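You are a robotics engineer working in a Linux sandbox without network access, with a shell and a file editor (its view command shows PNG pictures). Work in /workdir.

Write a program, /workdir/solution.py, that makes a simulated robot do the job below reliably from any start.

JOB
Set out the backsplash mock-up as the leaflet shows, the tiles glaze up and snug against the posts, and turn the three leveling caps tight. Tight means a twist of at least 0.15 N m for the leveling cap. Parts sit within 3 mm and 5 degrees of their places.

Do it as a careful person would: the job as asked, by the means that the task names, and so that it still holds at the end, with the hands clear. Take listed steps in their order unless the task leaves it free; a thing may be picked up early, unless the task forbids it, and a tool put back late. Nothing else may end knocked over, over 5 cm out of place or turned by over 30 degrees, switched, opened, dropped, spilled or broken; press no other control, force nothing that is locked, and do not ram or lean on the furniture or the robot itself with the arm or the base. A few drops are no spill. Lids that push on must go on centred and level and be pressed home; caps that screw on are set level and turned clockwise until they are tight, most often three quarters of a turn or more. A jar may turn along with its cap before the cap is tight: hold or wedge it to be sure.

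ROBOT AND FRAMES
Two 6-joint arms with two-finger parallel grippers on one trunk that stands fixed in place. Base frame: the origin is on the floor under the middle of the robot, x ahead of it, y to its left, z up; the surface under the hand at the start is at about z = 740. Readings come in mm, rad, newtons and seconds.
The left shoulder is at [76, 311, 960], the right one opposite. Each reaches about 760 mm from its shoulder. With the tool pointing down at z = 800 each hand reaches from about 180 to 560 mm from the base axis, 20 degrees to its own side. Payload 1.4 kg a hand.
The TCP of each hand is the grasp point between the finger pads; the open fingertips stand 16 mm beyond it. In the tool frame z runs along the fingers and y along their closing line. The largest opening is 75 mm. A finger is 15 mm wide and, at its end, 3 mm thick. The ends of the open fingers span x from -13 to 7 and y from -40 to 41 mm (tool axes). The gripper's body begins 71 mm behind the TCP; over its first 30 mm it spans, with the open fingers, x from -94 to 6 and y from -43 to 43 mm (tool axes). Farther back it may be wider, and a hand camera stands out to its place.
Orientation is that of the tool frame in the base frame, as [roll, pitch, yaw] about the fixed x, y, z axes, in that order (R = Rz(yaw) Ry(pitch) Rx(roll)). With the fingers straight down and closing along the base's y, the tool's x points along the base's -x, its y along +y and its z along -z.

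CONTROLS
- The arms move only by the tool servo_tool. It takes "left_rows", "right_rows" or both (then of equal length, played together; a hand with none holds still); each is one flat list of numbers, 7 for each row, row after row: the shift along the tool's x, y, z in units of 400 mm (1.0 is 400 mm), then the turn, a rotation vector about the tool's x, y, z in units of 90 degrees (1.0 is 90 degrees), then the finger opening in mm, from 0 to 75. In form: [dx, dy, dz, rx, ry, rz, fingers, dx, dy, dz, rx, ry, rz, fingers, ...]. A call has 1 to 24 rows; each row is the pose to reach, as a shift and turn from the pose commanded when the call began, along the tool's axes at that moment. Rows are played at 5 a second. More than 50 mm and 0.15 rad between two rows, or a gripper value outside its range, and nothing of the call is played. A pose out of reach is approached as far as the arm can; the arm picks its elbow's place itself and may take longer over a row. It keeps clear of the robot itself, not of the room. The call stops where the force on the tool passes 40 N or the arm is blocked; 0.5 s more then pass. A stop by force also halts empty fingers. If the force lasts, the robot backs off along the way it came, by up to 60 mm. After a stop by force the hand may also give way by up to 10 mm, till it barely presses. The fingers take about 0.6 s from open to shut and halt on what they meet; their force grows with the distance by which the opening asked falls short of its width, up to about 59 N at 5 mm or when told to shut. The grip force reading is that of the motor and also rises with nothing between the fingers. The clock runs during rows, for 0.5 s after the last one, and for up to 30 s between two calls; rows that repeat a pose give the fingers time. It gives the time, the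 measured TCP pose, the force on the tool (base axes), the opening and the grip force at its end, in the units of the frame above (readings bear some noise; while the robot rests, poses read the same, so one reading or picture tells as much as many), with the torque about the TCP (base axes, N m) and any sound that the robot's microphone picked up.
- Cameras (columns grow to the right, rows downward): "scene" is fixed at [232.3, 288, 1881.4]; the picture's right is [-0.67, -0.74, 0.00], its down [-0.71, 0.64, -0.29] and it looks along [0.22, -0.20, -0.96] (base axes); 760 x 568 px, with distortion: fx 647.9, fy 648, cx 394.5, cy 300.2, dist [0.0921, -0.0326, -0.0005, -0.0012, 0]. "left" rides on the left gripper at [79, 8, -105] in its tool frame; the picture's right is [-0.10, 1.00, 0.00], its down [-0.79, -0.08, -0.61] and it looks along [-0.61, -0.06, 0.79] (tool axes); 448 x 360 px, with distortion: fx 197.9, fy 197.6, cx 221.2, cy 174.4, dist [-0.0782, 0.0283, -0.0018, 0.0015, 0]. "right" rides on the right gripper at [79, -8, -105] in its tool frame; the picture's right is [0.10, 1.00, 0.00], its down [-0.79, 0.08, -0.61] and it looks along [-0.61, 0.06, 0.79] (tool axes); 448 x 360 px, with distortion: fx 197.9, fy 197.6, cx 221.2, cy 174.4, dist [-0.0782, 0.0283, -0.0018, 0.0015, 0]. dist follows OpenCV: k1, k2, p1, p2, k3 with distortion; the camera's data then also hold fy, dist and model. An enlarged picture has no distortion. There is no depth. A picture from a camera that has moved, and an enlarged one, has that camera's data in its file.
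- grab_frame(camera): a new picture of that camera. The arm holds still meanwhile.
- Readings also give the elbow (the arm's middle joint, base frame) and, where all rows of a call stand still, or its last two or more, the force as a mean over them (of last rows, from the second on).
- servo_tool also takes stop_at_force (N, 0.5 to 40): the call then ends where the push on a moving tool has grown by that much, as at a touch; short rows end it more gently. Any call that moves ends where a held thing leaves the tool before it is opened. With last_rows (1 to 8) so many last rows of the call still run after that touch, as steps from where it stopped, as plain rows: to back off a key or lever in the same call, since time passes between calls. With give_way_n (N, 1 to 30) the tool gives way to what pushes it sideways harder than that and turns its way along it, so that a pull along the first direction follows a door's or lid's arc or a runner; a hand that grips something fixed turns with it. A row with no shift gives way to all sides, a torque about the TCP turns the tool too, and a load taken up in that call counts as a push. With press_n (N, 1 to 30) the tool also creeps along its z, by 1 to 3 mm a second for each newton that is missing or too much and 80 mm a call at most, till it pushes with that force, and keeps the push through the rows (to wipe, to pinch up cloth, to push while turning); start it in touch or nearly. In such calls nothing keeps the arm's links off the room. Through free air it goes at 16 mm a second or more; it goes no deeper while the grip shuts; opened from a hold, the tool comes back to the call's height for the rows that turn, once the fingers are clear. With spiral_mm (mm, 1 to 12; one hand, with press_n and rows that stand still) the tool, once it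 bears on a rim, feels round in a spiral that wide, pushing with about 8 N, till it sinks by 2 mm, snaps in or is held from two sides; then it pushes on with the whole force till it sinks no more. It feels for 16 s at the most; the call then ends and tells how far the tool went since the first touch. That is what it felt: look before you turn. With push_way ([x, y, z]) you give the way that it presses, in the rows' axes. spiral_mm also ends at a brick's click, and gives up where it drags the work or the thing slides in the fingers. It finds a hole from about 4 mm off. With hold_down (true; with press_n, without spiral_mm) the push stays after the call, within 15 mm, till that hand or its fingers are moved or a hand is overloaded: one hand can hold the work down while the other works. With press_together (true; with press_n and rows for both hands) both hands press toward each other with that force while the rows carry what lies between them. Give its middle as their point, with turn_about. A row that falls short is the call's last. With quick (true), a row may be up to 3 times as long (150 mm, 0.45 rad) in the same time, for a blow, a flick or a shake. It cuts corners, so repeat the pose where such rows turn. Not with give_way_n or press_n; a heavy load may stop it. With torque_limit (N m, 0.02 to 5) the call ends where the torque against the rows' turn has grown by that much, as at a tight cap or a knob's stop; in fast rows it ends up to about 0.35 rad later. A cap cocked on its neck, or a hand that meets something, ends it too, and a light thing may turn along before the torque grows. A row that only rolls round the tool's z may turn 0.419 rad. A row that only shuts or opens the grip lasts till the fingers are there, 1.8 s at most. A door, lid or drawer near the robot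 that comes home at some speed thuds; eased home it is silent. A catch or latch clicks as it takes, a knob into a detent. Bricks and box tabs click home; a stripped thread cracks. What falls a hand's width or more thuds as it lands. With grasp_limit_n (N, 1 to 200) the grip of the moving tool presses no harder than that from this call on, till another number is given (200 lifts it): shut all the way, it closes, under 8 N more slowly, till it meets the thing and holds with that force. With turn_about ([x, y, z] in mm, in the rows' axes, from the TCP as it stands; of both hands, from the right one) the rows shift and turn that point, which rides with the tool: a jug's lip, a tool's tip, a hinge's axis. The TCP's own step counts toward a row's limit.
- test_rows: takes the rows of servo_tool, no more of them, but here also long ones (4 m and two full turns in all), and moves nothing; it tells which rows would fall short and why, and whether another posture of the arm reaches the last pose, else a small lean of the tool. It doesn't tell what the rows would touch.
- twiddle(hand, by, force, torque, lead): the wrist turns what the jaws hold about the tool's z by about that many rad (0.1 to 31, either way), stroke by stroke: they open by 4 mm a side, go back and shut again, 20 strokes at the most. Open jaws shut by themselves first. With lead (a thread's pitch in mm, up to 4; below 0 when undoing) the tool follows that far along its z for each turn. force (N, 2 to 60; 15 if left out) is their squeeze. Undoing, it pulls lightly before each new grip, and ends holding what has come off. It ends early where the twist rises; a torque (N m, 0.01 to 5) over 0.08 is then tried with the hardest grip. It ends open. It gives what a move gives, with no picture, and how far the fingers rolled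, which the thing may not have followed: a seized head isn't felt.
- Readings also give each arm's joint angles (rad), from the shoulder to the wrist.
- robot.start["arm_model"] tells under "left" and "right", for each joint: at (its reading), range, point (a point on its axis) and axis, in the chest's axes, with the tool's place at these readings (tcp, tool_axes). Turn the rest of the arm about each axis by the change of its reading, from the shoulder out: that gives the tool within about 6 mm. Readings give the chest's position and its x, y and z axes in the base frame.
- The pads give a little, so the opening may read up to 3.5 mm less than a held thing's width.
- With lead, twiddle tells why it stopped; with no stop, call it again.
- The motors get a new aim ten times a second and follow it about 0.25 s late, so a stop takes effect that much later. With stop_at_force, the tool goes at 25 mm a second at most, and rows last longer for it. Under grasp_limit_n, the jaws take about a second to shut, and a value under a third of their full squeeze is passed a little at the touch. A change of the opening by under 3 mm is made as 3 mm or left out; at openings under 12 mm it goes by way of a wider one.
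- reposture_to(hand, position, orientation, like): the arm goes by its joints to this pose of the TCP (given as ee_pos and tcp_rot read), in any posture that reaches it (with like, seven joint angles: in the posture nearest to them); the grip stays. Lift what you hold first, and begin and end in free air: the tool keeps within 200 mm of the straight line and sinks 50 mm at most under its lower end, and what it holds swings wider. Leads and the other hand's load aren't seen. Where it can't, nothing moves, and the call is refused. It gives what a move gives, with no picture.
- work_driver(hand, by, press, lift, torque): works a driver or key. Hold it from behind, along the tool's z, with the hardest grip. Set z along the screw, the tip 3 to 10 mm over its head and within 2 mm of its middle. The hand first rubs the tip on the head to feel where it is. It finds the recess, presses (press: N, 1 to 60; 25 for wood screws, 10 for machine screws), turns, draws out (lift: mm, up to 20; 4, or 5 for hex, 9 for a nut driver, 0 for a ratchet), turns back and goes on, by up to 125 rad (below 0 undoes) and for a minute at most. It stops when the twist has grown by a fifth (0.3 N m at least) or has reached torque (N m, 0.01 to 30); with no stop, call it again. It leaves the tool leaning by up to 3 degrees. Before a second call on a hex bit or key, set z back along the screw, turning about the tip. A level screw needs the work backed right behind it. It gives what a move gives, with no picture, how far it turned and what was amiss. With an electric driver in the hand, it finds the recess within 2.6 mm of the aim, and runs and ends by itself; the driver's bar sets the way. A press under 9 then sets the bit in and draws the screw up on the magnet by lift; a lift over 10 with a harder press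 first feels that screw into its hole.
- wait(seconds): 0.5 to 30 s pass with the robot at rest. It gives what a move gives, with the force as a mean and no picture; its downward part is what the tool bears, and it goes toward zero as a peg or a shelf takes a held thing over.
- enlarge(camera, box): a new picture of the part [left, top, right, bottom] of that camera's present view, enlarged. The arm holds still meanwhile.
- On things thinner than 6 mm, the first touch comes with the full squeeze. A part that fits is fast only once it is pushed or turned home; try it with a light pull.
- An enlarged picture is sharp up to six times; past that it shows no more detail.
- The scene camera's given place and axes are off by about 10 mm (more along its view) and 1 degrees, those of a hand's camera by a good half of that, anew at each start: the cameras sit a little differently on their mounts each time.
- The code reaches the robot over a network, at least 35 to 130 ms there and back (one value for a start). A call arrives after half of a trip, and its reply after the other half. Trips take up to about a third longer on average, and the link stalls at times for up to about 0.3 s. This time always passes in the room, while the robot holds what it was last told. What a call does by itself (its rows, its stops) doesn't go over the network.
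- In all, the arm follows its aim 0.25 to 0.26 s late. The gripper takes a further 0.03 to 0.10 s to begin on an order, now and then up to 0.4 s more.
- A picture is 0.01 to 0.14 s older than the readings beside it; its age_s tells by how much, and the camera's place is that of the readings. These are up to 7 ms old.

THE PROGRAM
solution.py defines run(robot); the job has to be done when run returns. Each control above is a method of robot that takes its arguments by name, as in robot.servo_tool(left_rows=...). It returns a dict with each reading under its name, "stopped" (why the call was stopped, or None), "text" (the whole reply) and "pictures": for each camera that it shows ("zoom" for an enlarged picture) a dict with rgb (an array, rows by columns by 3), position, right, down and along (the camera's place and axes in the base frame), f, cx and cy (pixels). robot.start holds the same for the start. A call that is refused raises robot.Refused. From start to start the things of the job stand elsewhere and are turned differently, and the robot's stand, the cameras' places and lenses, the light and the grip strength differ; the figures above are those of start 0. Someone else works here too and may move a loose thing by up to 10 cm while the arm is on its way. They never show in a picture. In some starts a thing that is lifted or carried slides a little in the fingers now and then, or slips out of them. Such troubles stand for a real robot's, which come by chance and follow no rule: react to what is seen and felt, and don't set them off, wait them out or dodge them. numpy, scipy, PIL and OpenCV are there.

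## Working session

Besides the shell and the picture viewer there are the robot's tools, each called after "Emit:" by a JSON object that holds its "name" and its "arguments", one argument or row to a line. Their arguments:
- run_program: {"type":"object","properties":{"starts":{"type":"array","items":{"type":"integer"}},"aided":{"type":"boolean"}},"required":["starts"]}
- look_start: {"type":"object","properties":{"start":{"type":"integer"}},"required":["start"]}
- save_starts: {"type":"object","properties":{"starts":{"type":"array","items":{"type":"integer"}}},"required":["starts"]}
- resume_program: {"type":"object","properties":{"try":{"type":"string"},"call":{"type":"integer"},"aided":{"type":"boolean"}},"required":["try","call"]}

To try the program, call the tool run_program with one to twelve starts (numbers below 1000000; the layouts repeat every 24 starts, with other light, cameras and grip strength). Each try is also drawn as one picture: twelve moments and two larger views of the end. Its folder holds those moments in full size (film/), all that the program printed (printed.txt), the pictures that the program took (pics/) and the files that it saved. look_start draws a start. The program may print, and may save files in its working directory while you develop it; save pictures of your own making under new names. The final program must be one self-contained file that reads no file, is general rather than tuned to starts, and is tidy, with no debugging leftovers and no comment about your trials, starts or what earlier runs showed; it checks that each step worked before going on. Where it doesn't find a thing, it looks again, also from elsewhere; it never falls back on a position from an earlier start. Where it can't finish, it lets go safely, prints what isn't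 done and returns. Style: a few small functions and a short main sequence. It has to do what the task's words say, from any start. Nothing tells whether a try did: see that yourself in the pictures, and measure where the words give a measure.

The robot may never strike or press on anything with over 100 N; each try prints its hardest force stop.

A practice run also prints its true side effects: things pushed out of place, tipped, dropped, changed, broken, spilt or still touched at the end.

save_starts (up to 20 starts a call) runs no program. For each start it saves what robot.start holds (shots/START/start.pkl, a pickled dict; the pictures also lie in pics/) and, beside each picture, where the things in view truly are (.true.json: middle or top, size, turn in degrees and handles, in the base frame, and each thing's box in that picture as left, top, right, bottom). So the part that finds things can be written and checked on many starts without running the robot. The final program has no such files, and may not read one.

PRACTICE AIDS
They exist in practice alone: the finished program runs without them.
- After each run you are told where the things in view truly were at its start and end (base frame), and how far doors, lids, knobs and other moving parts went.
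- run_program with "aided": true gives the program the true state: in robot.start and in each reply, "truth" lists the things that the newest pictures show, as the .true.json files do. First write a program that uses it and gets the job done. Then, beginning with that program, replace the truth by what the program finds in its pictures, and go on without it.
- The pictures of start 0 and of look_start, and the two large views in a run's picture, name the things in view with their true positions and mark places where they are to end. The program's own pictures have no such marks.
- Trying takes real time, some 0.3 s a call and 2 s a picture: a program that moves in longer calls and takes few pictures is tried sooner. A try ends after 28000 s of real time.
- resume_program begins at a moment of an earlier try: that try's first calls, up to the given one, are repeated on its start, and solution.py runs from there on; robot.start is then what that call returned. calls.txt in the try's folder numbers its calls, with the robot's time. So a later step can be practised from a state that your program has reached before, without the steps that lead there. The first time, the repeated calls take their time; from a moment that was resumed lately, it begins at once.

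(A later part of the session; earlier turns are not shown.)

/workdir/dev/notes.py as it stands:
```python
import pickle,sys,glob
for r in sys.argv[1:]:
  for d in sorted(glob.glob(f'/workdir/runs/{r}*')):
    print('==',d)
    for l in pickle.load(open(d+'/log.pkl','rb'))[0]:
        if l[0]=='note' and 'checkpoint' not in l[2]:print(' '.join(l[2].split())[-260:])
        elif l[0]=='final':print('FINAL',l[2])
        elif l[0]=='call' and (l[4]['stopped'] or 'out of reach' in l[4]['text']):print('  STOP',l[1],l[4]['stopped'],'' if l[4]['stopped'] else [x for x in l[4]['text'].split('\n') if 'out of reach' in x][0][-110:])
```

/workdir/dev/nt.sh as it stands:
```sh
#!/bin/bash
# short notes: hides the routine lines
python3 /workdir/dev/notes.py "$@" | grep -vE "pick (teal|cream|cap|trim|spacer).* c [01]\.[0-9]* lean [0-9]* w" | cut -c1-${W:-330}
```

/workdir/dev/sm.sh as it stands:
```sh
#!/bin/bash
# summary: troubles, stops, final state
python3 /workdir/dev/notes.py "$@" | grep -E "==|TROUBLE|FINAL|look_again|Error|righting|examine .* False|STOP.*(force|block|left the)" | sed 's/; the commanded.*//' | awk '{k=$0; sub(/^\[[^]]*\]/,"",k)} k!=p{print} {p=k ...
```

Emit:
{"name": "run_program", "arguments": {
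  "starts": [84,85,86,87,88,89,91,92,93,94,99,103]
}}

```text
start 84: the program ran to its end; ended at 2798 s after 1415 calls; force stops 0; side effects: none; picture: runs/051_start84/film.png
truly, at the start (base frame, mm): tile mock-up board middle [474.0, 14.0, 769.0], turned -87.0 degrees; cream half tile middle [586.0, -438.0, 745.0], turned 69.0 degrees; teal subway tile middle [345.0, 411.0, 745.0], turned 41.0 degrees; teal subway tile middle [599.0, 470.0, 745.0], turned 124.0 degrees; cream half tile middle [512.0, -343.0, 745.0], turned -36.0 degrees; teal subway tile middle [625.0, 281.0, 745.0], turned -17.0 degrees; cream subway tile middle [525.0, 283.0, 745.0], turned -92.0 degrees; teal subway tile middle [268.0, 534.0, 745.0], turned -168.0 degrees; joint spacer middle [678.0, -329.0, 752.0], turned -107.0 degrees; joint spacer middle [497.0, -428.0, 752.0], turned -114.0 degrees; edge trim middle [612.0, -12.0, 745.0], turned -82.0 degrees; leveling cap middle [294.0, -173.0, 757.0], turned 1.0 degrees; leveling cap middle [391.0, -247.0, 757.0], turned 149.0 degrees; leveling cap middle [410.0, -483.0, 757.0], turned -117.0 degrees
truly, at the end (base frame, mm): tile mock-up board middle [475.0, 14.0, 769.0], turned -87.0 degrees; cream half tile middle [508.0, -115.0, 769.0], turned -87.0 degrees; teal subway tile middle [500.0, 67.0, 769.0], turned -86.0 degrees; teal subway tile middle [453.0, -91.0, 769.0], turned 93.0 degrees; cream half tile middle [496.0, 145.0, 769.0], turned 93.0 degrees; teal subway tile middle [504.0, -37.0, 769.0], turned -87.0 degrees; cream subway tile middle [448.0, 12.0, 769.0], turned 93.0 degrees; teal subway tile middle [443.0, 116.0, 769.0], turned 93.0 degrees; joint spacer middle [443.0, 64.0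, 778.0], turned -87.0 degrees; joint spacer middle [446.0, -40.0, 778.0], turned -87.0 degrees; edge trim middle [415.0, 11.0, 769.0], turned -87.0 degrees; leveling cap middle [470.0, 118.0, 791.0], turned 142.0 degrees; leveling cap middle [480.0, -90.0, 791.0], turned 37.0 degrees; leveling cap middle [475.0, 14.0, 791.0], turned 64.0 degrees
calls 1414 t 2798.2

start 85: the program ran to its end; ended at 3043 s after 1659 calls; force stops 0; side effects: none; picture: runs/051_start85/film.png
truly, at the start (base frame, mm): tile mock-up board middle [470.0, 24.0, 769.0], turned -93.0 degrees; cream half tile middle [626.0, -229.0, 745.0], turned -116.0 degrees; teal subway tile middle [272.0, 217.0, 745.0], turned 51.0 degrees; teal subway tile middle [505.0, 559.0, 745.0], turned -6.0 degrees; cream half tile middle [463.0, -370.0, 745.0], turned -65.0 degrees; teal subway tile middle [590.0, 302.0, 745.0], turned 142.0 degrees; cream subway tile middle [418.0, 304.0, 745.0], turned 78.0 degrees; teal subway tile middle [311.0, 414.0, 745.0], turned -80.0 degrees; joint spacer middle [475.0, -307.0, 752.0], turned 37.0 degrees; joint spacer middle [550.0, -351.0, 752.0], turned 53.0 degrees; edge trim middle [614.0, 61.0, 745.0], turned -99.0 degrees; leveling cap middle [317.0, -108.0, 757.0], turned -64.0 degrees; leveling cap middle [257.0, -234.0, 757.0], turned 118.0 degrees; leveling cap middle [416.0, -213.0, 757.0], turned -132.0 degrees
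truly, at the end (base frame, mm): tile mock-up board middle [470.0, 24.0, 769.0], turned -93.0 degrees; cream half tile middle [490.0, -107.0, 769.0], turned -93.0 degrees; teal subway tile middle [438.0, -79.0, 769.0], turned -92.0 degrees; teal subway tile middle [494.0, -29.0, 769.0], turned -93.0 degrees; cream half tile middle [499.0, 158.0, 769.0], turned -79.0 degrees; teal subway tile middle [500.0, 76.0, 769.0], turned 88.0 degrees; cream subway tile middle [443.0, 25.0, 769.0], turned -93.0 degrees; teal subway tile middle [445.0, 129.0, 769.0], turned 91.0 degrees; joint spacer middle [436.0, -27.0, 778.0], turned 88.0 degrees; joint spacer middle [442.0, 77.0, 778.0], turned 90.0 degrees; edge trim middle [506.0, 27.0, 779.0], turned -101.0 degrees; leveling cap middle [317.0, -108.0, 757.0], turned -64.0 degrees; leveling cap middle [257.0, -234.0, 757.0], turned 118.0 degrees; leveling cap middle [416.0, -213.0, 757.0], turned -132.0 degrees
Stopped: the trim at (0, -60) on the board is not in place.  Not done: the trim at (0, -60) on the board; the cap at (0, 0) on the board; the cap at (-104, 0) on the board; the cap at (104, 0) on the board.
calls 1658 t 3042.8

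start 86: the program ran to its end; ended at 2134 s after 1043 calls; force stops 0; side effects: none; picture: runs/051_start86/film.png
truly, at the start (base frame, mm): tile mock-up board middle [505.0, -83.0, 769.0], turned -83.0 degrees; cream half tile middle [680.0, -501.0, 745.0], turned -96.0 degrees; teal subway tile middle [288.0, 185.0, 745.0], turned -80.0 degrees; teal subway tile middle [688.0, 365.0, 745.0], turned -35.0 degrees; cream half tile middle [474.0, -464.0, 745.0], turned -4.0 degrees; teal subway tile middle [734.0, 201.0, 745.0], turned -22.0 degrees; cream subway tile middle [463.0, 188.0, 745.0], turned -113.0 degrees; teal subway tile middle [547.0, 354.0, 745.0], turned -63.0 degrees; joint spacer middle [654.0, -47.0, 752.0], turned 134.0 degrees; joint spacer middle [530.0, -567.0, 752.0], turned -25.0 degrees; edge trim middle [363.0, -186.0, 745.0], turned -91.0 degrees; leveling cap middle [297.0, -179.0, 757.0], turned 178.0 degrees; leveling cap middle [450.0, -398.0, 757.0], turned 172.0 degrees; leveling cap middle [391.0, -511.0, 757.0], turned -170.0 degrees
truly, at the end (base frame, mm): tile mock-up board middle [504.0, -83.0, 769.0], turned -83.0 degrees; cream half tile middle [546.0, -209.0, 769.0], turned -83.0 degrees; teal subway tile middle [538.0, -132.0, 769.0], turned -84.0 degrees; teal subway tile middle [464.0, 17.0, 769.0], turned -83.0 degrees; cream half tile middle [516.0, 49.0, 769.0], turned 96.0 degrees; teal subway tile middle [489.0, -189.0, 769.0], turned -83.0 degrees; cream subway tile middle [477.0, -87.0, 769.0], turned 97.0 degrees; teal subway tile middle [524.0, -28.0, 769.0], turned -83.0 degrees; joint spacer middle [467.0, -36.0, 778.0], turned 97.0 degrees; joint spacer middle [479.0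, -139.0, 778.0], turned 97.0 degrees; edge trim middle [445.0, -90.0, 769.0], turned -83.0 degrees; leveling cap middle [491.0, 20.0, 791.0], turned -92.0 degrees; leveling cap middle [504.0, -83.0, 791.0], turned 6.0 degrees; leveling cap middle [516.0, -186.0, 791.0], turned 11.0 degrees
calls 1042 t 2134.1

start 87: the program ran to its end; ended at 2088 s after 992 calls; force stops 0; side effects: none; picture: runs/051_start87/film.png
truly, at the start (base frame, mm): tile mock-up board middle [481.0, -113.0, 769.0], turned -90.0 degrees; cream half tile middle [627.0, -487.0, 745.0], turned -56.0 degrees; teal subway tile middle [335.0, 170.0, 745.0], turned -118.0 degrees; teal subway tile middle [590.0, 339.0, 745.0], turned 102.0 degrees; cream half tile middle [518.0, -481.0, 745.0], turned -126.0 degrees; teal subway tile middle [613.0, 193.0, 745.0], turned 38.0 degrees; cream subway tile middle [488.0, 183.0, 745.0], turned -67.0 degrees; teal subway tile middle [433.0, 322.0, 745.0], turned -54.0 degrees; joint spacer middle [255.0, -414.0, 752.0], turned 78.0 degrees; joint spacer middle [609.0, -126.0, 752.0], turned -99.0 degrees; edge trim middle [674.0, -69.0, 745.0], turned -100.0 degrees; leveling cap middle [380.0, -385.0, 757.0], turned -44.0 degrees; leveling cap middle [357.0, -514.0, 757.0], turned 34.0 degrees; leveling cap middle [431.0, -590.0, 757.0], turned -114.0 degrees
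truly, at the end (base frame, mm): tile mock-up board middle [481.0, -113.0, 769.0], turned -90.0 degrees; cream half tile middle [508.0, 17.0, 769.0], turned 90.0 degrees; teal subway tile middle [508.0, -61.0, 769.0], turned -90.0 degrees; teal subway tile middle [454.0, -217.0, 769.0], turned 90.0 degrees; cream half tile middle [508.0, -244.0, 769.0], turned -90.0 degrees; teal subway tile middle [454.0, -9.0, 769.0], turned -90.0 degrees; cream subway tile middle [454.0, -114.0, 769.0], turned -90.0 degrees; teal subway tile middle [508.0, -165.0, 769.0], turned -90.0 degrees; joint spacer middle [451.0, -62.0, 778.0], turned -90.0 degrees; joint spacer middle [453.0, -165.0, 778.0], turned -90.0 degrees; edge trim middle [422.0, -113.0, 769.0], turned 90.0 degrees; leveling cap middle [481.0, -9.0, 791.0], turned 112.0 degrees; leveling cap middle [481.0, -217.0, 791.0], turned 134.0 degrees; leveling cap middle [481.0, -113.0, 791.0], turned 74.0 degrees
calls 991 t 2088.2

start 88: the program ran to its end; ended at 2161 s after 1037 calls; force stops 0; side effects: none; picture: runs/051_start88/film.png
truly, at the start (base frame, mm): tile mock-up board middle [495.0, 32.0, 769.0], turned -89.0 degrees; cream half tile middle [665.0, -378.0, 745.0], turned -25.0 degrees; teal subway tile middle [363.0, 225.0, 745.0], turned -85.0 degrees; teal subway tile middle [553.0, 445.0, 745.0], turned -30.0 degrees; cream half tile middle [561.0, -455.0, 745.0], turned -28.0 degrees; teal subway tile middle [760.0, 302.0, 745.0], turned 11.0 degrees; cream subway tile middle [547.0, 325.0, 745.0], turned -76.0 degrees; teal subway tile middle [263.0, 280.0, 745.0], turned 118.0 degrees; joint spacer middle [727.0, -214.0, 752.0], turned 142.0 degrees; joint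 spacer middle [703.0, -272.0, 752.0], turned -140.0 degrees; edge trim middle [622.0, 74.0, 745.0], turned -94.0 degrees; leveling cap middle [320.0, -127.0, 757.0], turned 96.0 degrees; leveling cap middle [561.0, -323.0, 757.0], turned -160.0 degrees; leveling cap middle [427.0, -375.0, 757.0], turned -12.0 degrees
truly, at the end (base frame, mm): tile mock-up board middle [494.0, 32.0, 769.0], turned -89.0 degrees; cream half tile middle [523.0, -97.0, 769.0], turned 91.0 degrees; teal subway tile middle [466.0, 137.0, 769.0], turned -89.0 degrees; teal subway tile middle [521.0, 85.0, 769.0], turned -88.0 degrees; cream half tile middle [519.0, 163.0, 769.0], turned 91.0 degrees; teal subway tile middle [469.0, -73.0, 769.0], turned -89.0 degrees; cream subway tile middle [467.0, 31.0, 769.0], turned 91.0 degrees; teal subway tile middle [522.0, -19.0, 769.0], turned 91.0 degrees; joint spacer middle [463.0, 84.0, 778.0], turned 91.0 degrees; joint spacer middle [464.0, -21.0, 778.0], turned -89.0 degrees; edge trim middle [434.0, 31.0, 769.0], turned -89.0 degrees; leveling cap middle [494.0, 32.0, 791.0], turned -151.0 degrees; leveling cap middle [492.0, 136.0, 791.0], turned -144.0 degrees; leveling cap middle [496.0, -72.0, 791.0], turned -80.0 degrees
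calls 1036 t 2161.0

start 89: the program ran to its end; ended at 2376 s after 1169 calls; force stops 0; side effects: none; picture: runs/051_start89/film.png
truly, at the start (base frame, mm): tile mock-up board middle [454.0, -109.0, 769.0], turned -89.0 degrees; cream half tile middle [577.0, -555.0, 745.0], turned 28.0 degrees; teal subway tile middle [241.0, 54.0, 745.0], turned -141.0 degrees; teal subway tile middle [595.0, 333.0, 745.0], turned -153.0 degrees; cream half tile middle [406.0, -570.0, 745.0], turned -114.0 degrees; teal subway tile middle [651.0, 86.0, 745.0], turned 145.0 degrees; cream subway tile middle [463.0, 160.0, 745.0], turned -54.0 degrees; teal subway tile middle [318.0, 262.0, 745.0], turned -139.0 degrees; joint spacer middle [326.0, -267.0, 752.0], turned -101.0 degrees; joint spacer middle [338.0, -188.0, 752.0], turned 53.0 degrees; edge trim middle [653.0, -196.0, 745.0], turned -86.0 degrees; leveling cap middle [263.0, -252.0, 757.0], turned 129.0 degrees; leveling cap middle [426.0, -389.0, 757.0], turned 70.0 degrees; leveling cap middle [475.0, -531.0, 757.0], turned -13.0 degrees
truly, at the end (base frame, mm): tile mock-up board middle [453.0, -110.0, 769.0], turned -89.0 degrees; cream half tile middle [483.0, -239.0, 769.0], turned 91.0 degrees; teal subway tile middle [481.0, -161.0, 769.0], turned -89.0 degrees; teal subway tile middle [425.0, -5.0, 769.0], turned 91.0 degrees; teal subway tile middle [428.0, -214.0, 769.0], turned -90.0 degrees; cream subway tile middle [426.0, -111.0, 769.0], turned -89.0 degrees; teal subway tile middle [480.0, -57.0, 769.0], turned 92.0 degrees; joint spacer middle [421.0, -59.0, 778.0], turned -90.0 degrees; joint spacer middle [424.0, -163.0, 778.0], turned 90.0 degrees;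 edge trim middle [394.0, -111.0, 769.0], turned -89.0 degrees; leveling cap middle [455.0, -214.0, 791.0], turned -145.0 degrees; leveling cap middle [452.0, -6.0, 791.0], turned -130.0 degrees; leveling cap middle [453.0, -110.0, 791.0], turned 86.0 degrees
calls 1168 t 2375.4

start 91: the program ran to its end; ended at 2367 s after 1149 calls; force stops 0; side effects: none; picture: runs/051_start91/film.png
truly, at the start (base frame, mm): tile mock-up board middle [468.0, -20.0, 769.0], turned -90.0 degrees; cream half tile middle [588.0, -394.0, 745.0], turned -120.0 degrees; teal subway tile middle [401.0, 252.0, 745.0], turned -90.0 degrees; teal subway tile middle [444.0, 396.0, 745.0], turned 108.0 degrees; cream half tile middle [486.0, -420.0, 745.0], turned -40.0 degrees; teal subway tile middle [611.0, 242.0, 745.0], turned -126.0 degrees; cream subway tile middle [498.0, 269.0, 745.0], turned -93.0 degrees; teal subway tile middle [275.0, 235.0, 745.0], turned -80.0 degrees; joint spacer middle [357.0, -158.0, 752.0], turned 121.0 degrees; joint spacer middle [648.0, -100.0, 752.0], turned -173.0 degrees; edge trim middle [584.0, -80.0, 745.0], turned -94.0 degrees; leveling cap middle [324.0, -215.0, 757.0], turned 122.0 degrees; leveling cap middle [361.0, -312.0, 757.0], turned -96.0 degrees; leveling cap middle [377.0, -448.0, 757.0], turned -116.0 degrees
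truly, at the end (base frame, mm): tile mock-up board middle [468.0, -21.0, 769.0], turned -90.0 degrees; cream half tile middle [494.0, -151.0, 769.0], turned -90.0 degrees; teal subway tile middle [441.0, 84.0, 769.0], turned 89.0 degrees; teal subway tile middle [495.0, 31.0, 769.0], turned 90.0 degrees; cream half tile middle [496.0, 109.0, 769.0], turned 90.0 degrees; teal subway tile middle [441.0, -124.0, 769.0], turned 90.0 degrees; cream subway tile middle [441.0, -19.0, 769.0], turned -90.0 degrees; teal subway tile middle [495.0, -73.0, 769.0], turned -91.0 degrees; joint spacer middle [437.0, -72.0, 778.0], turned 90.0 degrees; joint spacer middle [438.0, 33.0, 778.0], turned -91.0 degrees; edge trim middle [408.0, -20.0, 769.0], turned -90.0 degrees; leveling cap middle [467.0, -125.0, 791.0], turned -153.0 degrees; leveling cap middle [469.0, 83.0, 791.0], turned 47.0 degrees; leveling cap middle [468.0, -21.0, 791.0], turned 42.0 degrees
calls 1148 t 2367.3

start 92: the program ran to its end; ended at 2146 s after 1010 calls; force stops 0; side effects: none; picture: runs/051_start92/film.png
truly, at the start (base frame, mm): tile mock-up board middle [512.0, -13.0, 769.0], turned -95.0 degrees; cream half tile middle [506.0, -485.0, 745.0], turned -94.0 degrees; teal subway tile middle [301.0, 330.0, 745.0], turned 7.0 degrees; teal subway tile middle [622.0, 476.0, 745.0], turned -50.0 degrees; cream half tile middle [426.0, -326.0, 745.0], turned -117.0 degrees; teal subway tile middle [589.0, 327.0, 745.0], turned 105.0 degrees; cream subway tile middle [448.0, 270.0, 745.0], turned -72.0 degrees; teal subway tile middle [418.0, 465.0, 745.0], turned -65.0 degrees; joint spacer middle [317.0, -473.0, 752.0], turned -179.0 degrees; joint spacer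 middle [372.0, -475.0, 752.0], turned -73.0 degrees; edge trim middle [659.0, 174.0, 745.0], turned -87.0 degrees; leveling cap middle [327.0, -171.0, 757.0], turned -70.0 degrees; leveling cap middle [354.0, -241.0, 757.0], turned -22.0 degrees; leveling cap middle [422.0, -403.0, 757.0], turned -173.0 degrees
truly, at the end (base frame, mm): tile mock-up board middle [511.0, -13.0, 769.0], turned -95.0 degrees; cream half tile middle [551.0, 113.0, 769.0], turned 84.0 degrees; teal subway tile middle [534.0, -68.0, 769.0], turned 84.0 degrees; teal subway tile middle [475.0, -114.0, 769.0], turned -95.0 degrees; cream half tile middle [525.0, -146.0, 769.0], turned -96.0 degrees; teal subway tile middle [494.0, 92.0, 769.0], turned 84.0 degrees; cream subway tile middle [484.0, -11.0, 769.0], turned -95.0 degrees; teal subway tile middle [544.0, 36.0, 769.0], turned 85.0 degrees; joint spacer middle [487.0, 41.0, 778.0], turned -96.0 degrees; joint spacer middle [476.0, -63.0, 778.0], turned -95.0 degrees; edge trim middle [451.0, -8.0, 769.0], turned 85.0 degrees; leveling cap middle [521.0, 90.0, 791.0], turned 5.0 degrees; leveling cap middle [501.0, -117.0, 791.0], turned 113.0 degrees; leveling cap middle [511.0, -13.0, 791.0], turned -87.0 degrees
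calls 1009 t 2146.4

start 93: the program ran to its end; ended at 2031 s after 941 calls; force stops 0; side effects: none; picture: runs/051_start93/film.png
truly, at the start (base frame, mm): tile mock-up board middle [509.0, 8.0, 769.0], turned -87.0 degrees; cream half tile middle [541.0, -327.0, 745.0], turned 22.0 degrees; teal subway tile middle [278.0, 231.0, 745.0], turned 125.0 degrees; teal subway tile middle [517.0, 457.0, 745.0], turned 76.0 degrees; cream half tile middle [511.0, -443.0, 745.0], turned 109.0 degrees; teal subway tile middle [657.0, 375.0, 745.0], turned 65.0 degrees; cream subway tile middle [447.0, 272.0, 745.0], turned -107.0 degrees; teal subway tile middle [348.0, 381.0, 745.0], turned -179.0 degrees; joint spacer middle [628.0, -321.0, 752.0], turned -145.0 degrees; joint spacer middle [304.0, -119.0, 752.0], turned 55.0 degrees; edge trim middle [673.0, 37.0, 745.0], turned 88.0 degrees; leveling cap middle [367.0, -146.0, 757.0], turned 116.0 degrees; leveling cap middle [350.0, -293.0, 757.0], turned -159.0 degrees; leveling cap middle [302.0, -458.0, 757.0], turned -82.0 degrees
truly, at the end (base frame, mm): tile mock-up board middle [508.0, 8.0, 769.0], turned -87.0 degrees; cream half tile middle [529.0, 139.0, 769.0], turned -87.0 degrees; teal subway tile middle [538.0, -43.0, 769.0], turned 93.0 degrees; teal subway tile middle [532.0, 61.0, 769.0], turned -87.0 degrees; cream half tile middle [541.0, -120.0, 769.0], turned -87.0 degrees; teal subway tile middle [486.0, -97.0, 769.0], turned -87.0 degrees; cream subway tile middle [481.0, 6.0, 769.0], turned 93.0 degrees; teal subway tile middle [476.0, 111.0, 769.0], turned 92.0 degrees; joint spacer middle [477.0, 58.0, 778.0], turned -87.0 degrees; joint spacer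 middle [481.0, -45.0, 778.0], turned -87.0 degrees; edge trim middle [448.0, 5.0, 769.0], turned -87.0 degrees; leveling cap middle [508.0, 8.0, 791.0], turned -159.0 degrees; leveling cap middle [503.0, 112.0, 791.0], turned -12.0 degrees; leveling cap middle [513.0, -96.0, 791.0], turned 48.0 degrees
calls 940 t 2030.9

start 94: the program ran to its end; ended at 1870 s after 922 calls; force stops 0; side effects: none; picture: runs/051_start94/film.png
truly, at the start (base frame, mm): tile mock-up board middle [491.0, -71.0, 769.0], turned -92.0 degrees; cream half tile middle [482.0, -518.0, 745.0], turned -11.0 degrees; teal subway tile middle [411.0, 187.0, 745.0], turned -103.0 degrees; teal subway tile middle [531.0, 388.0, 745.0], turned 83.0 degrees; cream half tile middle [441.0, -309.0, 745.0], turned 126.0 degrees; teal subway tile middle [669.0, 294.0, 745.0], turned 51.0 degrees; cream subway tile middle [647.0, 150.0, 745.0], turned -70.0 degrees; teal subway tile middle [391.0, 347.0, 745.0], turned -43.0 degrees; joint spacer middle [350.0, -30.0, 752.0], turned -135.0 degrees; joint spacer middle [721.0, -200.0, 752.0], turned -92.0 degrees; edge trim middle [675.0, -106.0, 745.0], turned -91.0 degrees; leveling cap middle [361.0, -270.0, 757.0], turned -83.0 degrees; leveling cap middle [239.0, -289.0, 757.0], turned 149.0 degrees; leveling cap middle [482.0, -428.0, 757.0], turned 168.0 degrees
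truly, at the end (base frame, mm): tile mock-up board middle [490.0, -72.0, 769.0], turned -92.0 degrees; cream half tile middle [522.0, 57.0, 769.0], turned 88.0 degrees; teal subway tile middle [515.0, -125.0, 769.0], turned -92.0 degrees; teal subway tile middle [467.0, 34.0, 769.0], turned -92.0 degrees; cream half tile middle [512.0, -203.0, 769.0], turned 88.0 degrees; teal subway tile middle [459.0, -174.0, 769.0], turned -92.0 degrees; cream subway tile middle [463.0, -71.0, 769.0], turned -92.0 degrees; teal subway tile middle [519.0, -21.0, 769.0], turned -92.0 degrees; joint spacer middle [458.0, -123.0, 778.0], turned 88.0 degrees; joint spacer middle [462.0, -19.0, 778.0], turned -92.0 degrees; edge trim middle [431.0, -70.0, 769.0], turned -92.0 degrees; leveling cap middle [494.0, 32.0, 791.0], turned -81.0 degrees; leveling cap middle [486.0, -176.0, 791.0], turned 22.0 degrees; leveling cap middle [490.0, -72.0, 791.0], turned -22.0 degrees
calls 921 t 1870.4

start 99: the program ran to its end; ended at 2266 s after 1078 calls; force stops 0; side effects: none; picture: runs/051_start99/film.png
truly, at the start (base frame, mm): tile mock-up board middle [425.0, -185.0, 769.0], turned 17.0 degrees; cream half tile middle [732.0, -584.0, 745.0], turned 57.0 degrees; teal subway tile middle [346.0, 8.0, 745.0], turned -175.0 degrees; teal subway tile middle [618.0, 244.0, 745.0], turned 87.0 degrees; cream half tile middle [542.0, -626.0, 745.0], turned -133.0 degrees; teal subway tile middle [693.0, 40.0, 745.0], turned 28.0 degrees; cream subway tile middle [520.0, 48.0, 745.0], turned -85.0 degrees; teal subway tile middle [500.0, 254.0, 745.0], turned -144.0 degrees; joint spacer middle [382.0, -364.0, 752.0], turned -115.0 degrees; joint spacer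 middle [506.0, -366.0, 752.0], turned 67.0 degrees; edge trim middle [713.0, -209.0, 745.0], turned 86.0 degrees; leveling cap middle [263.0, -405.0, 757.0], turned 106.0 degrees; leveling cap middle [327.0, -387.0, 757.0], turned 153.0 degrees; leveling cap middle [388.0, -415.0, 757.0], turned -15.0 degrees
truly, at the end (base frame, mm): tile mock-up board middle [424.0, -186.0, 769.0], turned 17.0 degrees; cream half tile middle [540.0, -122.0, 769.0], turned -162.0 degrees; teal subway tile middle [366.0, -175.0, 769.0], turned -163.0 degrees; teal subway tile middle [331.0, -242.0, 769.0], turned 17.0 degrees; cream half tile middle [291.0, -197.0, 769.0], turned -164.0 degrees; teal subway tile middle [532.0, -182.0, 769.0], turned 16.0 degrees; cream subway tile middle [431.0, -212.0, 769.0], turned -164.0 degrees; teal subway tile middle [466.0, -145.0, 769.0], turned -163.0 degrees; joint spacer middle [483.0, -200.0, 778.0], turned -163.0 degrees; joint spacer middle [382.0, -231.0, 778.0], turned 17.0 degrees; edge trim middle [441.0, -243.0, 769.0], turned 17.0 degrees; leveling cap middle [523.0, -156.0, 791.0], turned -105.0 degrees; leveling cap middle [324.0, -215.0, 791.0], turned 21.0 degrees; leveling cap middle [424.0, -186.0, 791.0], turned 82.0 degrees
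calls 1077 t 2266.1

start 103: the program ran to its end; ended at 2018 s after 959 calls; force stops 0; side effects: none; picture: runs/051_start103/film.png
truly, at the start (base frame, mm): tile mock-up board middle [486.0, -82.0, 769.0], turned -86.0 degrees; cream half tile middle [764.0, -390.0, 745.0], turned -14.0 degrees; teal subway tile middle [311.0, 116.0, 745.0], turned 14.0 degrees; teal subway tile middle [578.0, 372.0, 745.0], turned -85.0 degrees; cream half tile middle [543.0, -455.0, 745.0], turned 1.0 degrees; teal subway tile middle [647.0, 229.0, 745.0], turned -93.0 degrees; cream subway tile middle [443.0, 192.0, 745.0], turned -88.0 degrees; teal subway tile middle [457.0, 329.0, 745.0], turned -55.0 degrees; joint spacer middle [715.0, -258.0, 752.0], turned 172.0 degrees; joint spacer middle [685.0, -315.0, 752.0], turned -103.0 degrees; edge trim middle [642.0, -72.0, 745.0], turned -103.0 degrees; leveling cap middle [386.0, -340.0, 757.0], turned 169.0 degrees; leveling cap middle [466.0, -319.0, 757.0], turned -146.0 degrees; leveling cap middle [403.0, -499.0, 757.0], turned 69.0 degrees
truly, at the end (base frame, mm): tile mock-up board middle [485.0, -83.0, 769.0], turned -86.0 degrees; cream half tile middle [521.0, -211.0, 769.0], turned 93.0 degrees; teal subway tile middle [516.0, -133.0, 769.0], turned 94.0 degrees; teal subway tile middle [451.0, 18.0, 769.0], turned 94.0 degrees; cream half tile middle [503.0, 49.0, 769.0], turned 94.0 degrees; teal subway tile middle [465.0, -188.0, 769.0], turned -86.0 degrees; cream subway tile middle [458.0, -85.0, 769.0], turned -86.0 degrees; teal subway tile middle [508.0, -29.0, 769.0], turned -86.0 degrees; joint spacer middle [452.0, -34.0, 778.0], turned -86.0 degrees; joint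 spacer middle [459.0, -137.0, 778.0], turned -86.0 degrees; edge trim middle [425.0, -87.0, 769.0], turned -86.0 degrees; leveling cap middle [492.0, -186.0, 791.0], turned -8.0 degrees; leveling cap middle [485.0, -83.0, 791.0], turned 112.0 degrees; leveling cap middle [478.0, 21.0, 791.0], turned -116.0 degrees
calls 958 t 2018.2
```

```bash
cd /workdir/dev; W=170 ./sm.sh 051; ./nt.sh 051_start85 | tail -70 | cut -c1-200
```

```text
== /workdir/runs/051_start103
  STOP 191 stopped in row 7 (right hand): the held thing left the tool
[191 t388] TROUBLE the half tile is not in the fingers
== /workdir/runs/051_start84
  STOP 174 stopped in row 4 (left hand): the held thing left the tool
[174 t352] TROUBLE the half tile is not in the fingers
  STOP 239 stopped in row 6 (right hand): the held thing left the tool
[239 t473] TROUBLE the half tile is not in the fingers
[1185 t2248] TROUBLE the left hand does not come to rest where it should
  STOP 1400 stopped in row 23 (right hand): the held thing left the tool
== /workdir/runs/051_start85
  STOP 638 stopped in row 12 (right hand): the held thing left the tool
[638 t1158] TROUBLE the trim is not in the fingers
[659 t1199] examine trim False [395.3 28.8] vs exp [22.6 22.4 -1.6]
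[682 t1239] look_again []
[750 t1365] TROUBLE a trim cannot be found
[772 t1402] look_again []
[840 t1528] TROUBLE a trim cannot be found
[863 t1573] look_again []
[931 t1699] TROUBLE a trim cannot be found
[954 t1743] look_again []
[1022 t1868] TROUBLE a trim cannot be found
[1044 t1905] look_again []
[1112 t2031] TROUBLE a trim cannot be found
[1135 t2076] look_again []
[1203 t2201] TROUBLE a trim cannot be found
[1226 t2245] look_again []
[1294 t2371] TROUBLE a trim cannot be found
[1316 t2408] look_again []
[1384 t2533] TROUBLE a trim cannot be found
[1407 t2578] look_again []
[1475 t2703] TROUBLE a trim cannot be found
[1498 t2746] look_again []
[1566 t2871] TROUBLE a trim cannot be found
[1588 t2908] look_again []
[1656 t3034] TROUBLE a trim cannot be found
== /workdir/runs/051_start86
== /workdir/runs/051_start87
  STOP 169 stopped in row 4 (right hand): the held thing left the tool
[169 t335] TROUBLE the half tile is not in the fingers
[536 t982] TROUBLE the trim is not where it was
  STOP 609 stopped in row 7 (right hand): the held thing left the tool
[609 t1139] TROUBLE the trim is not in the fingers
== /workdir/runs/051_start88
  STOP 589 stopped in row 13 (right hand): the held thing left the tool
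[589 t1078] TROUBLE the trim is not in the fingers
[603 t1111] examine trim False [437.9 31.1] vs exp [ 0. 0. -0.]
[626 t1156] look_again [('trim', array([614., 4.]))]
  STOP 901 stopped in row 24 (left hand): the held thing left the tool
  STOP 1022 stopped in row 24 (right hand): the held thing left the tool
== /workdir/runs/051_start89
  STOP 90 stopped in row 7 (left hand): the held thing left the tool
[90 t174] TROUBLE the teal tile is not in the fingers
  STOP 103 stopped in row 9 (left hand): the held thing left the tool
[103 t198] TROUBLE the teal tile is not in the fingers
[117 t224] examine teal tile False [589.6 17.8] vs exp [ 12.9 -37.1 10.7]
[390 t745] look_again [('teal tile', array([582., 24.]))]
  STOP 931 stopped in row 20 (right hand): the held thing left the tool
  STOP 1147 stopped in row 1 (right hand): the held thing left the tool
== /workdir/runs/051_start91
  STOP 1014 stopped in row 24 (left hand): the held thing left the tool
[1028 t2063] TROUBLE the cap is not where it was
  STOP 1128 stopped in row 8 (right hand): the held thing left the tool
  STOP 1134 stopped in row 17 (right hand): the held thing left the tool
== /workdir/runs/051_start92
[105 t204] TROUBLE the left hand does not come to rest where it should
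== /workdir/runs/051_start93
[365 t700] plan_righting spacer 11.17 tilt 96 to 96
[415 t806] plan_righting spacer 4.83 tilt 94 to 18
[822 t1746] TROUBLE the cap is not where it was
  STOP 925 stopped in row 8 (right hand): the held thing left the tool
== /workdir/runs/051_start94
[84 t164] TROUBLE the teal tile is not where it was
== /workdir/runs/051_start99
  STOP 163 stopped in row 4 (right hand): the held thing left the tool
[163 t317] TROUBLE the half tile is not in the fingers
  STOP 840 stopped in row 24 (right hand): the held thing left the tool
[593 t1076] push [1. 0.] [('l', 27)]
[596 t1079] inspect cream tile [ 0. -27.] [ 1. -0.1 -0.1 -0.5] true-me None
[599 t1082] inspect teal tile [-104. -27.] [0.2 0.1 0. 0.2] true-me None
[603 t1093] inspect teal tile [104. -27.] [ 0.8 0.2 -0.1 0.4] true-me None
[608 t1106] inspect spacer [-52. -30.] [0.2 0.6 0. 1.2] true-me None
[611 t1109] inspect cream tile [ 0. -27.] [ 1. -0. -0. -0.5] true-me None
[614 t1112] inspect teal tile [-104. -27.] [0.1 0.1 0. 0.1] true-me None
[618 t1123] inspect teal tile [104. -27.] [ 0.8 0.2 -0. 0.4] true-me None
[621 t1126] inspect spacer [ 52. -30.] [ 0.6 -0.9 0.1 0.1] true-me None
[625 t1131] end True [ 1. 0.1 -1.4 0.6 -0.1 0.2] true-me None
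[637 t1154] pick trim r c 3.06 lean 45 w 12.90 [ 2.4 0. 2.1 0. -0.1 0. ]
  STOP 638 stopped in row 12 (right hand): the held thing left the tool; the commanded pose is now the measured one 
[638 t1158] TROUBLE the trim is not in the fingers
[648 t1181] end False [-0. -0. 0. -0. -0. -0.] true-me None
[659 t1199] examine trim False [395.3 28.8] vs exp [22.6 22.4 -1.6]
[682 t1239] look_again []
[704 t1276] look_again []
[727 t1321] look_again []
[750 t1365] look_again []
[750 t1365] TROUBLE a trim cannot be found
[772 t1402] look_again []
[795 t1448] look_again []
[818 t1491] look_again []
[840 t1528] look_again []
[840 t1528] TROUBLE a trim cannot be found
[863 t1573] look_again []
[886 t1616] look_again []
[908 t1653] look_again []
[931 t1699] look_again []
[931 t1699] TROUBLE a trim cannot be found
[954 t1743] look_again []
[976 t1779] look_again []
[999 t1824] look_again []
[1022 t1868] look_again []
[1022 t1868] TROUBLE a trim cannot be found
[1044 t1905] look_again []
[1067 t1951] look_again []
[1090 t1994] look_again []
[1112 t2031] look_again []
[1112 t2031] TROUBLE a trim cannot be found
[1135 t2076] look_again []
[1158 t2119] look_again []
[1180 t2156] look_again []
[1203 t2201] look_again []
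[1203 t2201] TROUBLE a trim cannot be found
[1226 t2245] look_again []
[1248 t2282] look_again []
[1271 t2327] look_again []
[1294 t2371] look_again []
[1294 t2371] TROUBLE a trim cannot be found
[1316 t2408] look_again []
[1339 t2453] look_again []
[1362 t2496] look_again []
[1384 t2533] look_again []
[1384 t2533] TROUBLE a trim cannot be found
[1407 t2578] look_again []
[1430 t2621] look_again []
[1452 t2658] look_again []
[1475 t2703] look_again []
[1475 t2703] TROUBLE a trim cannot be found
[1498 t2746] look_again []
[1520 t2783] look_again []
[1543 t2828] look_again []
[1566 t2871] look_again []
[1566 t2871] TROUBLE a trim cannot be found
[1588 t2908] look_again []
[1611 t2954] look_again []
[1634 t2997] look_again []
[1656 t3034] look_again []
[1656 t3034] TROUBLE a trim cannot be found
```

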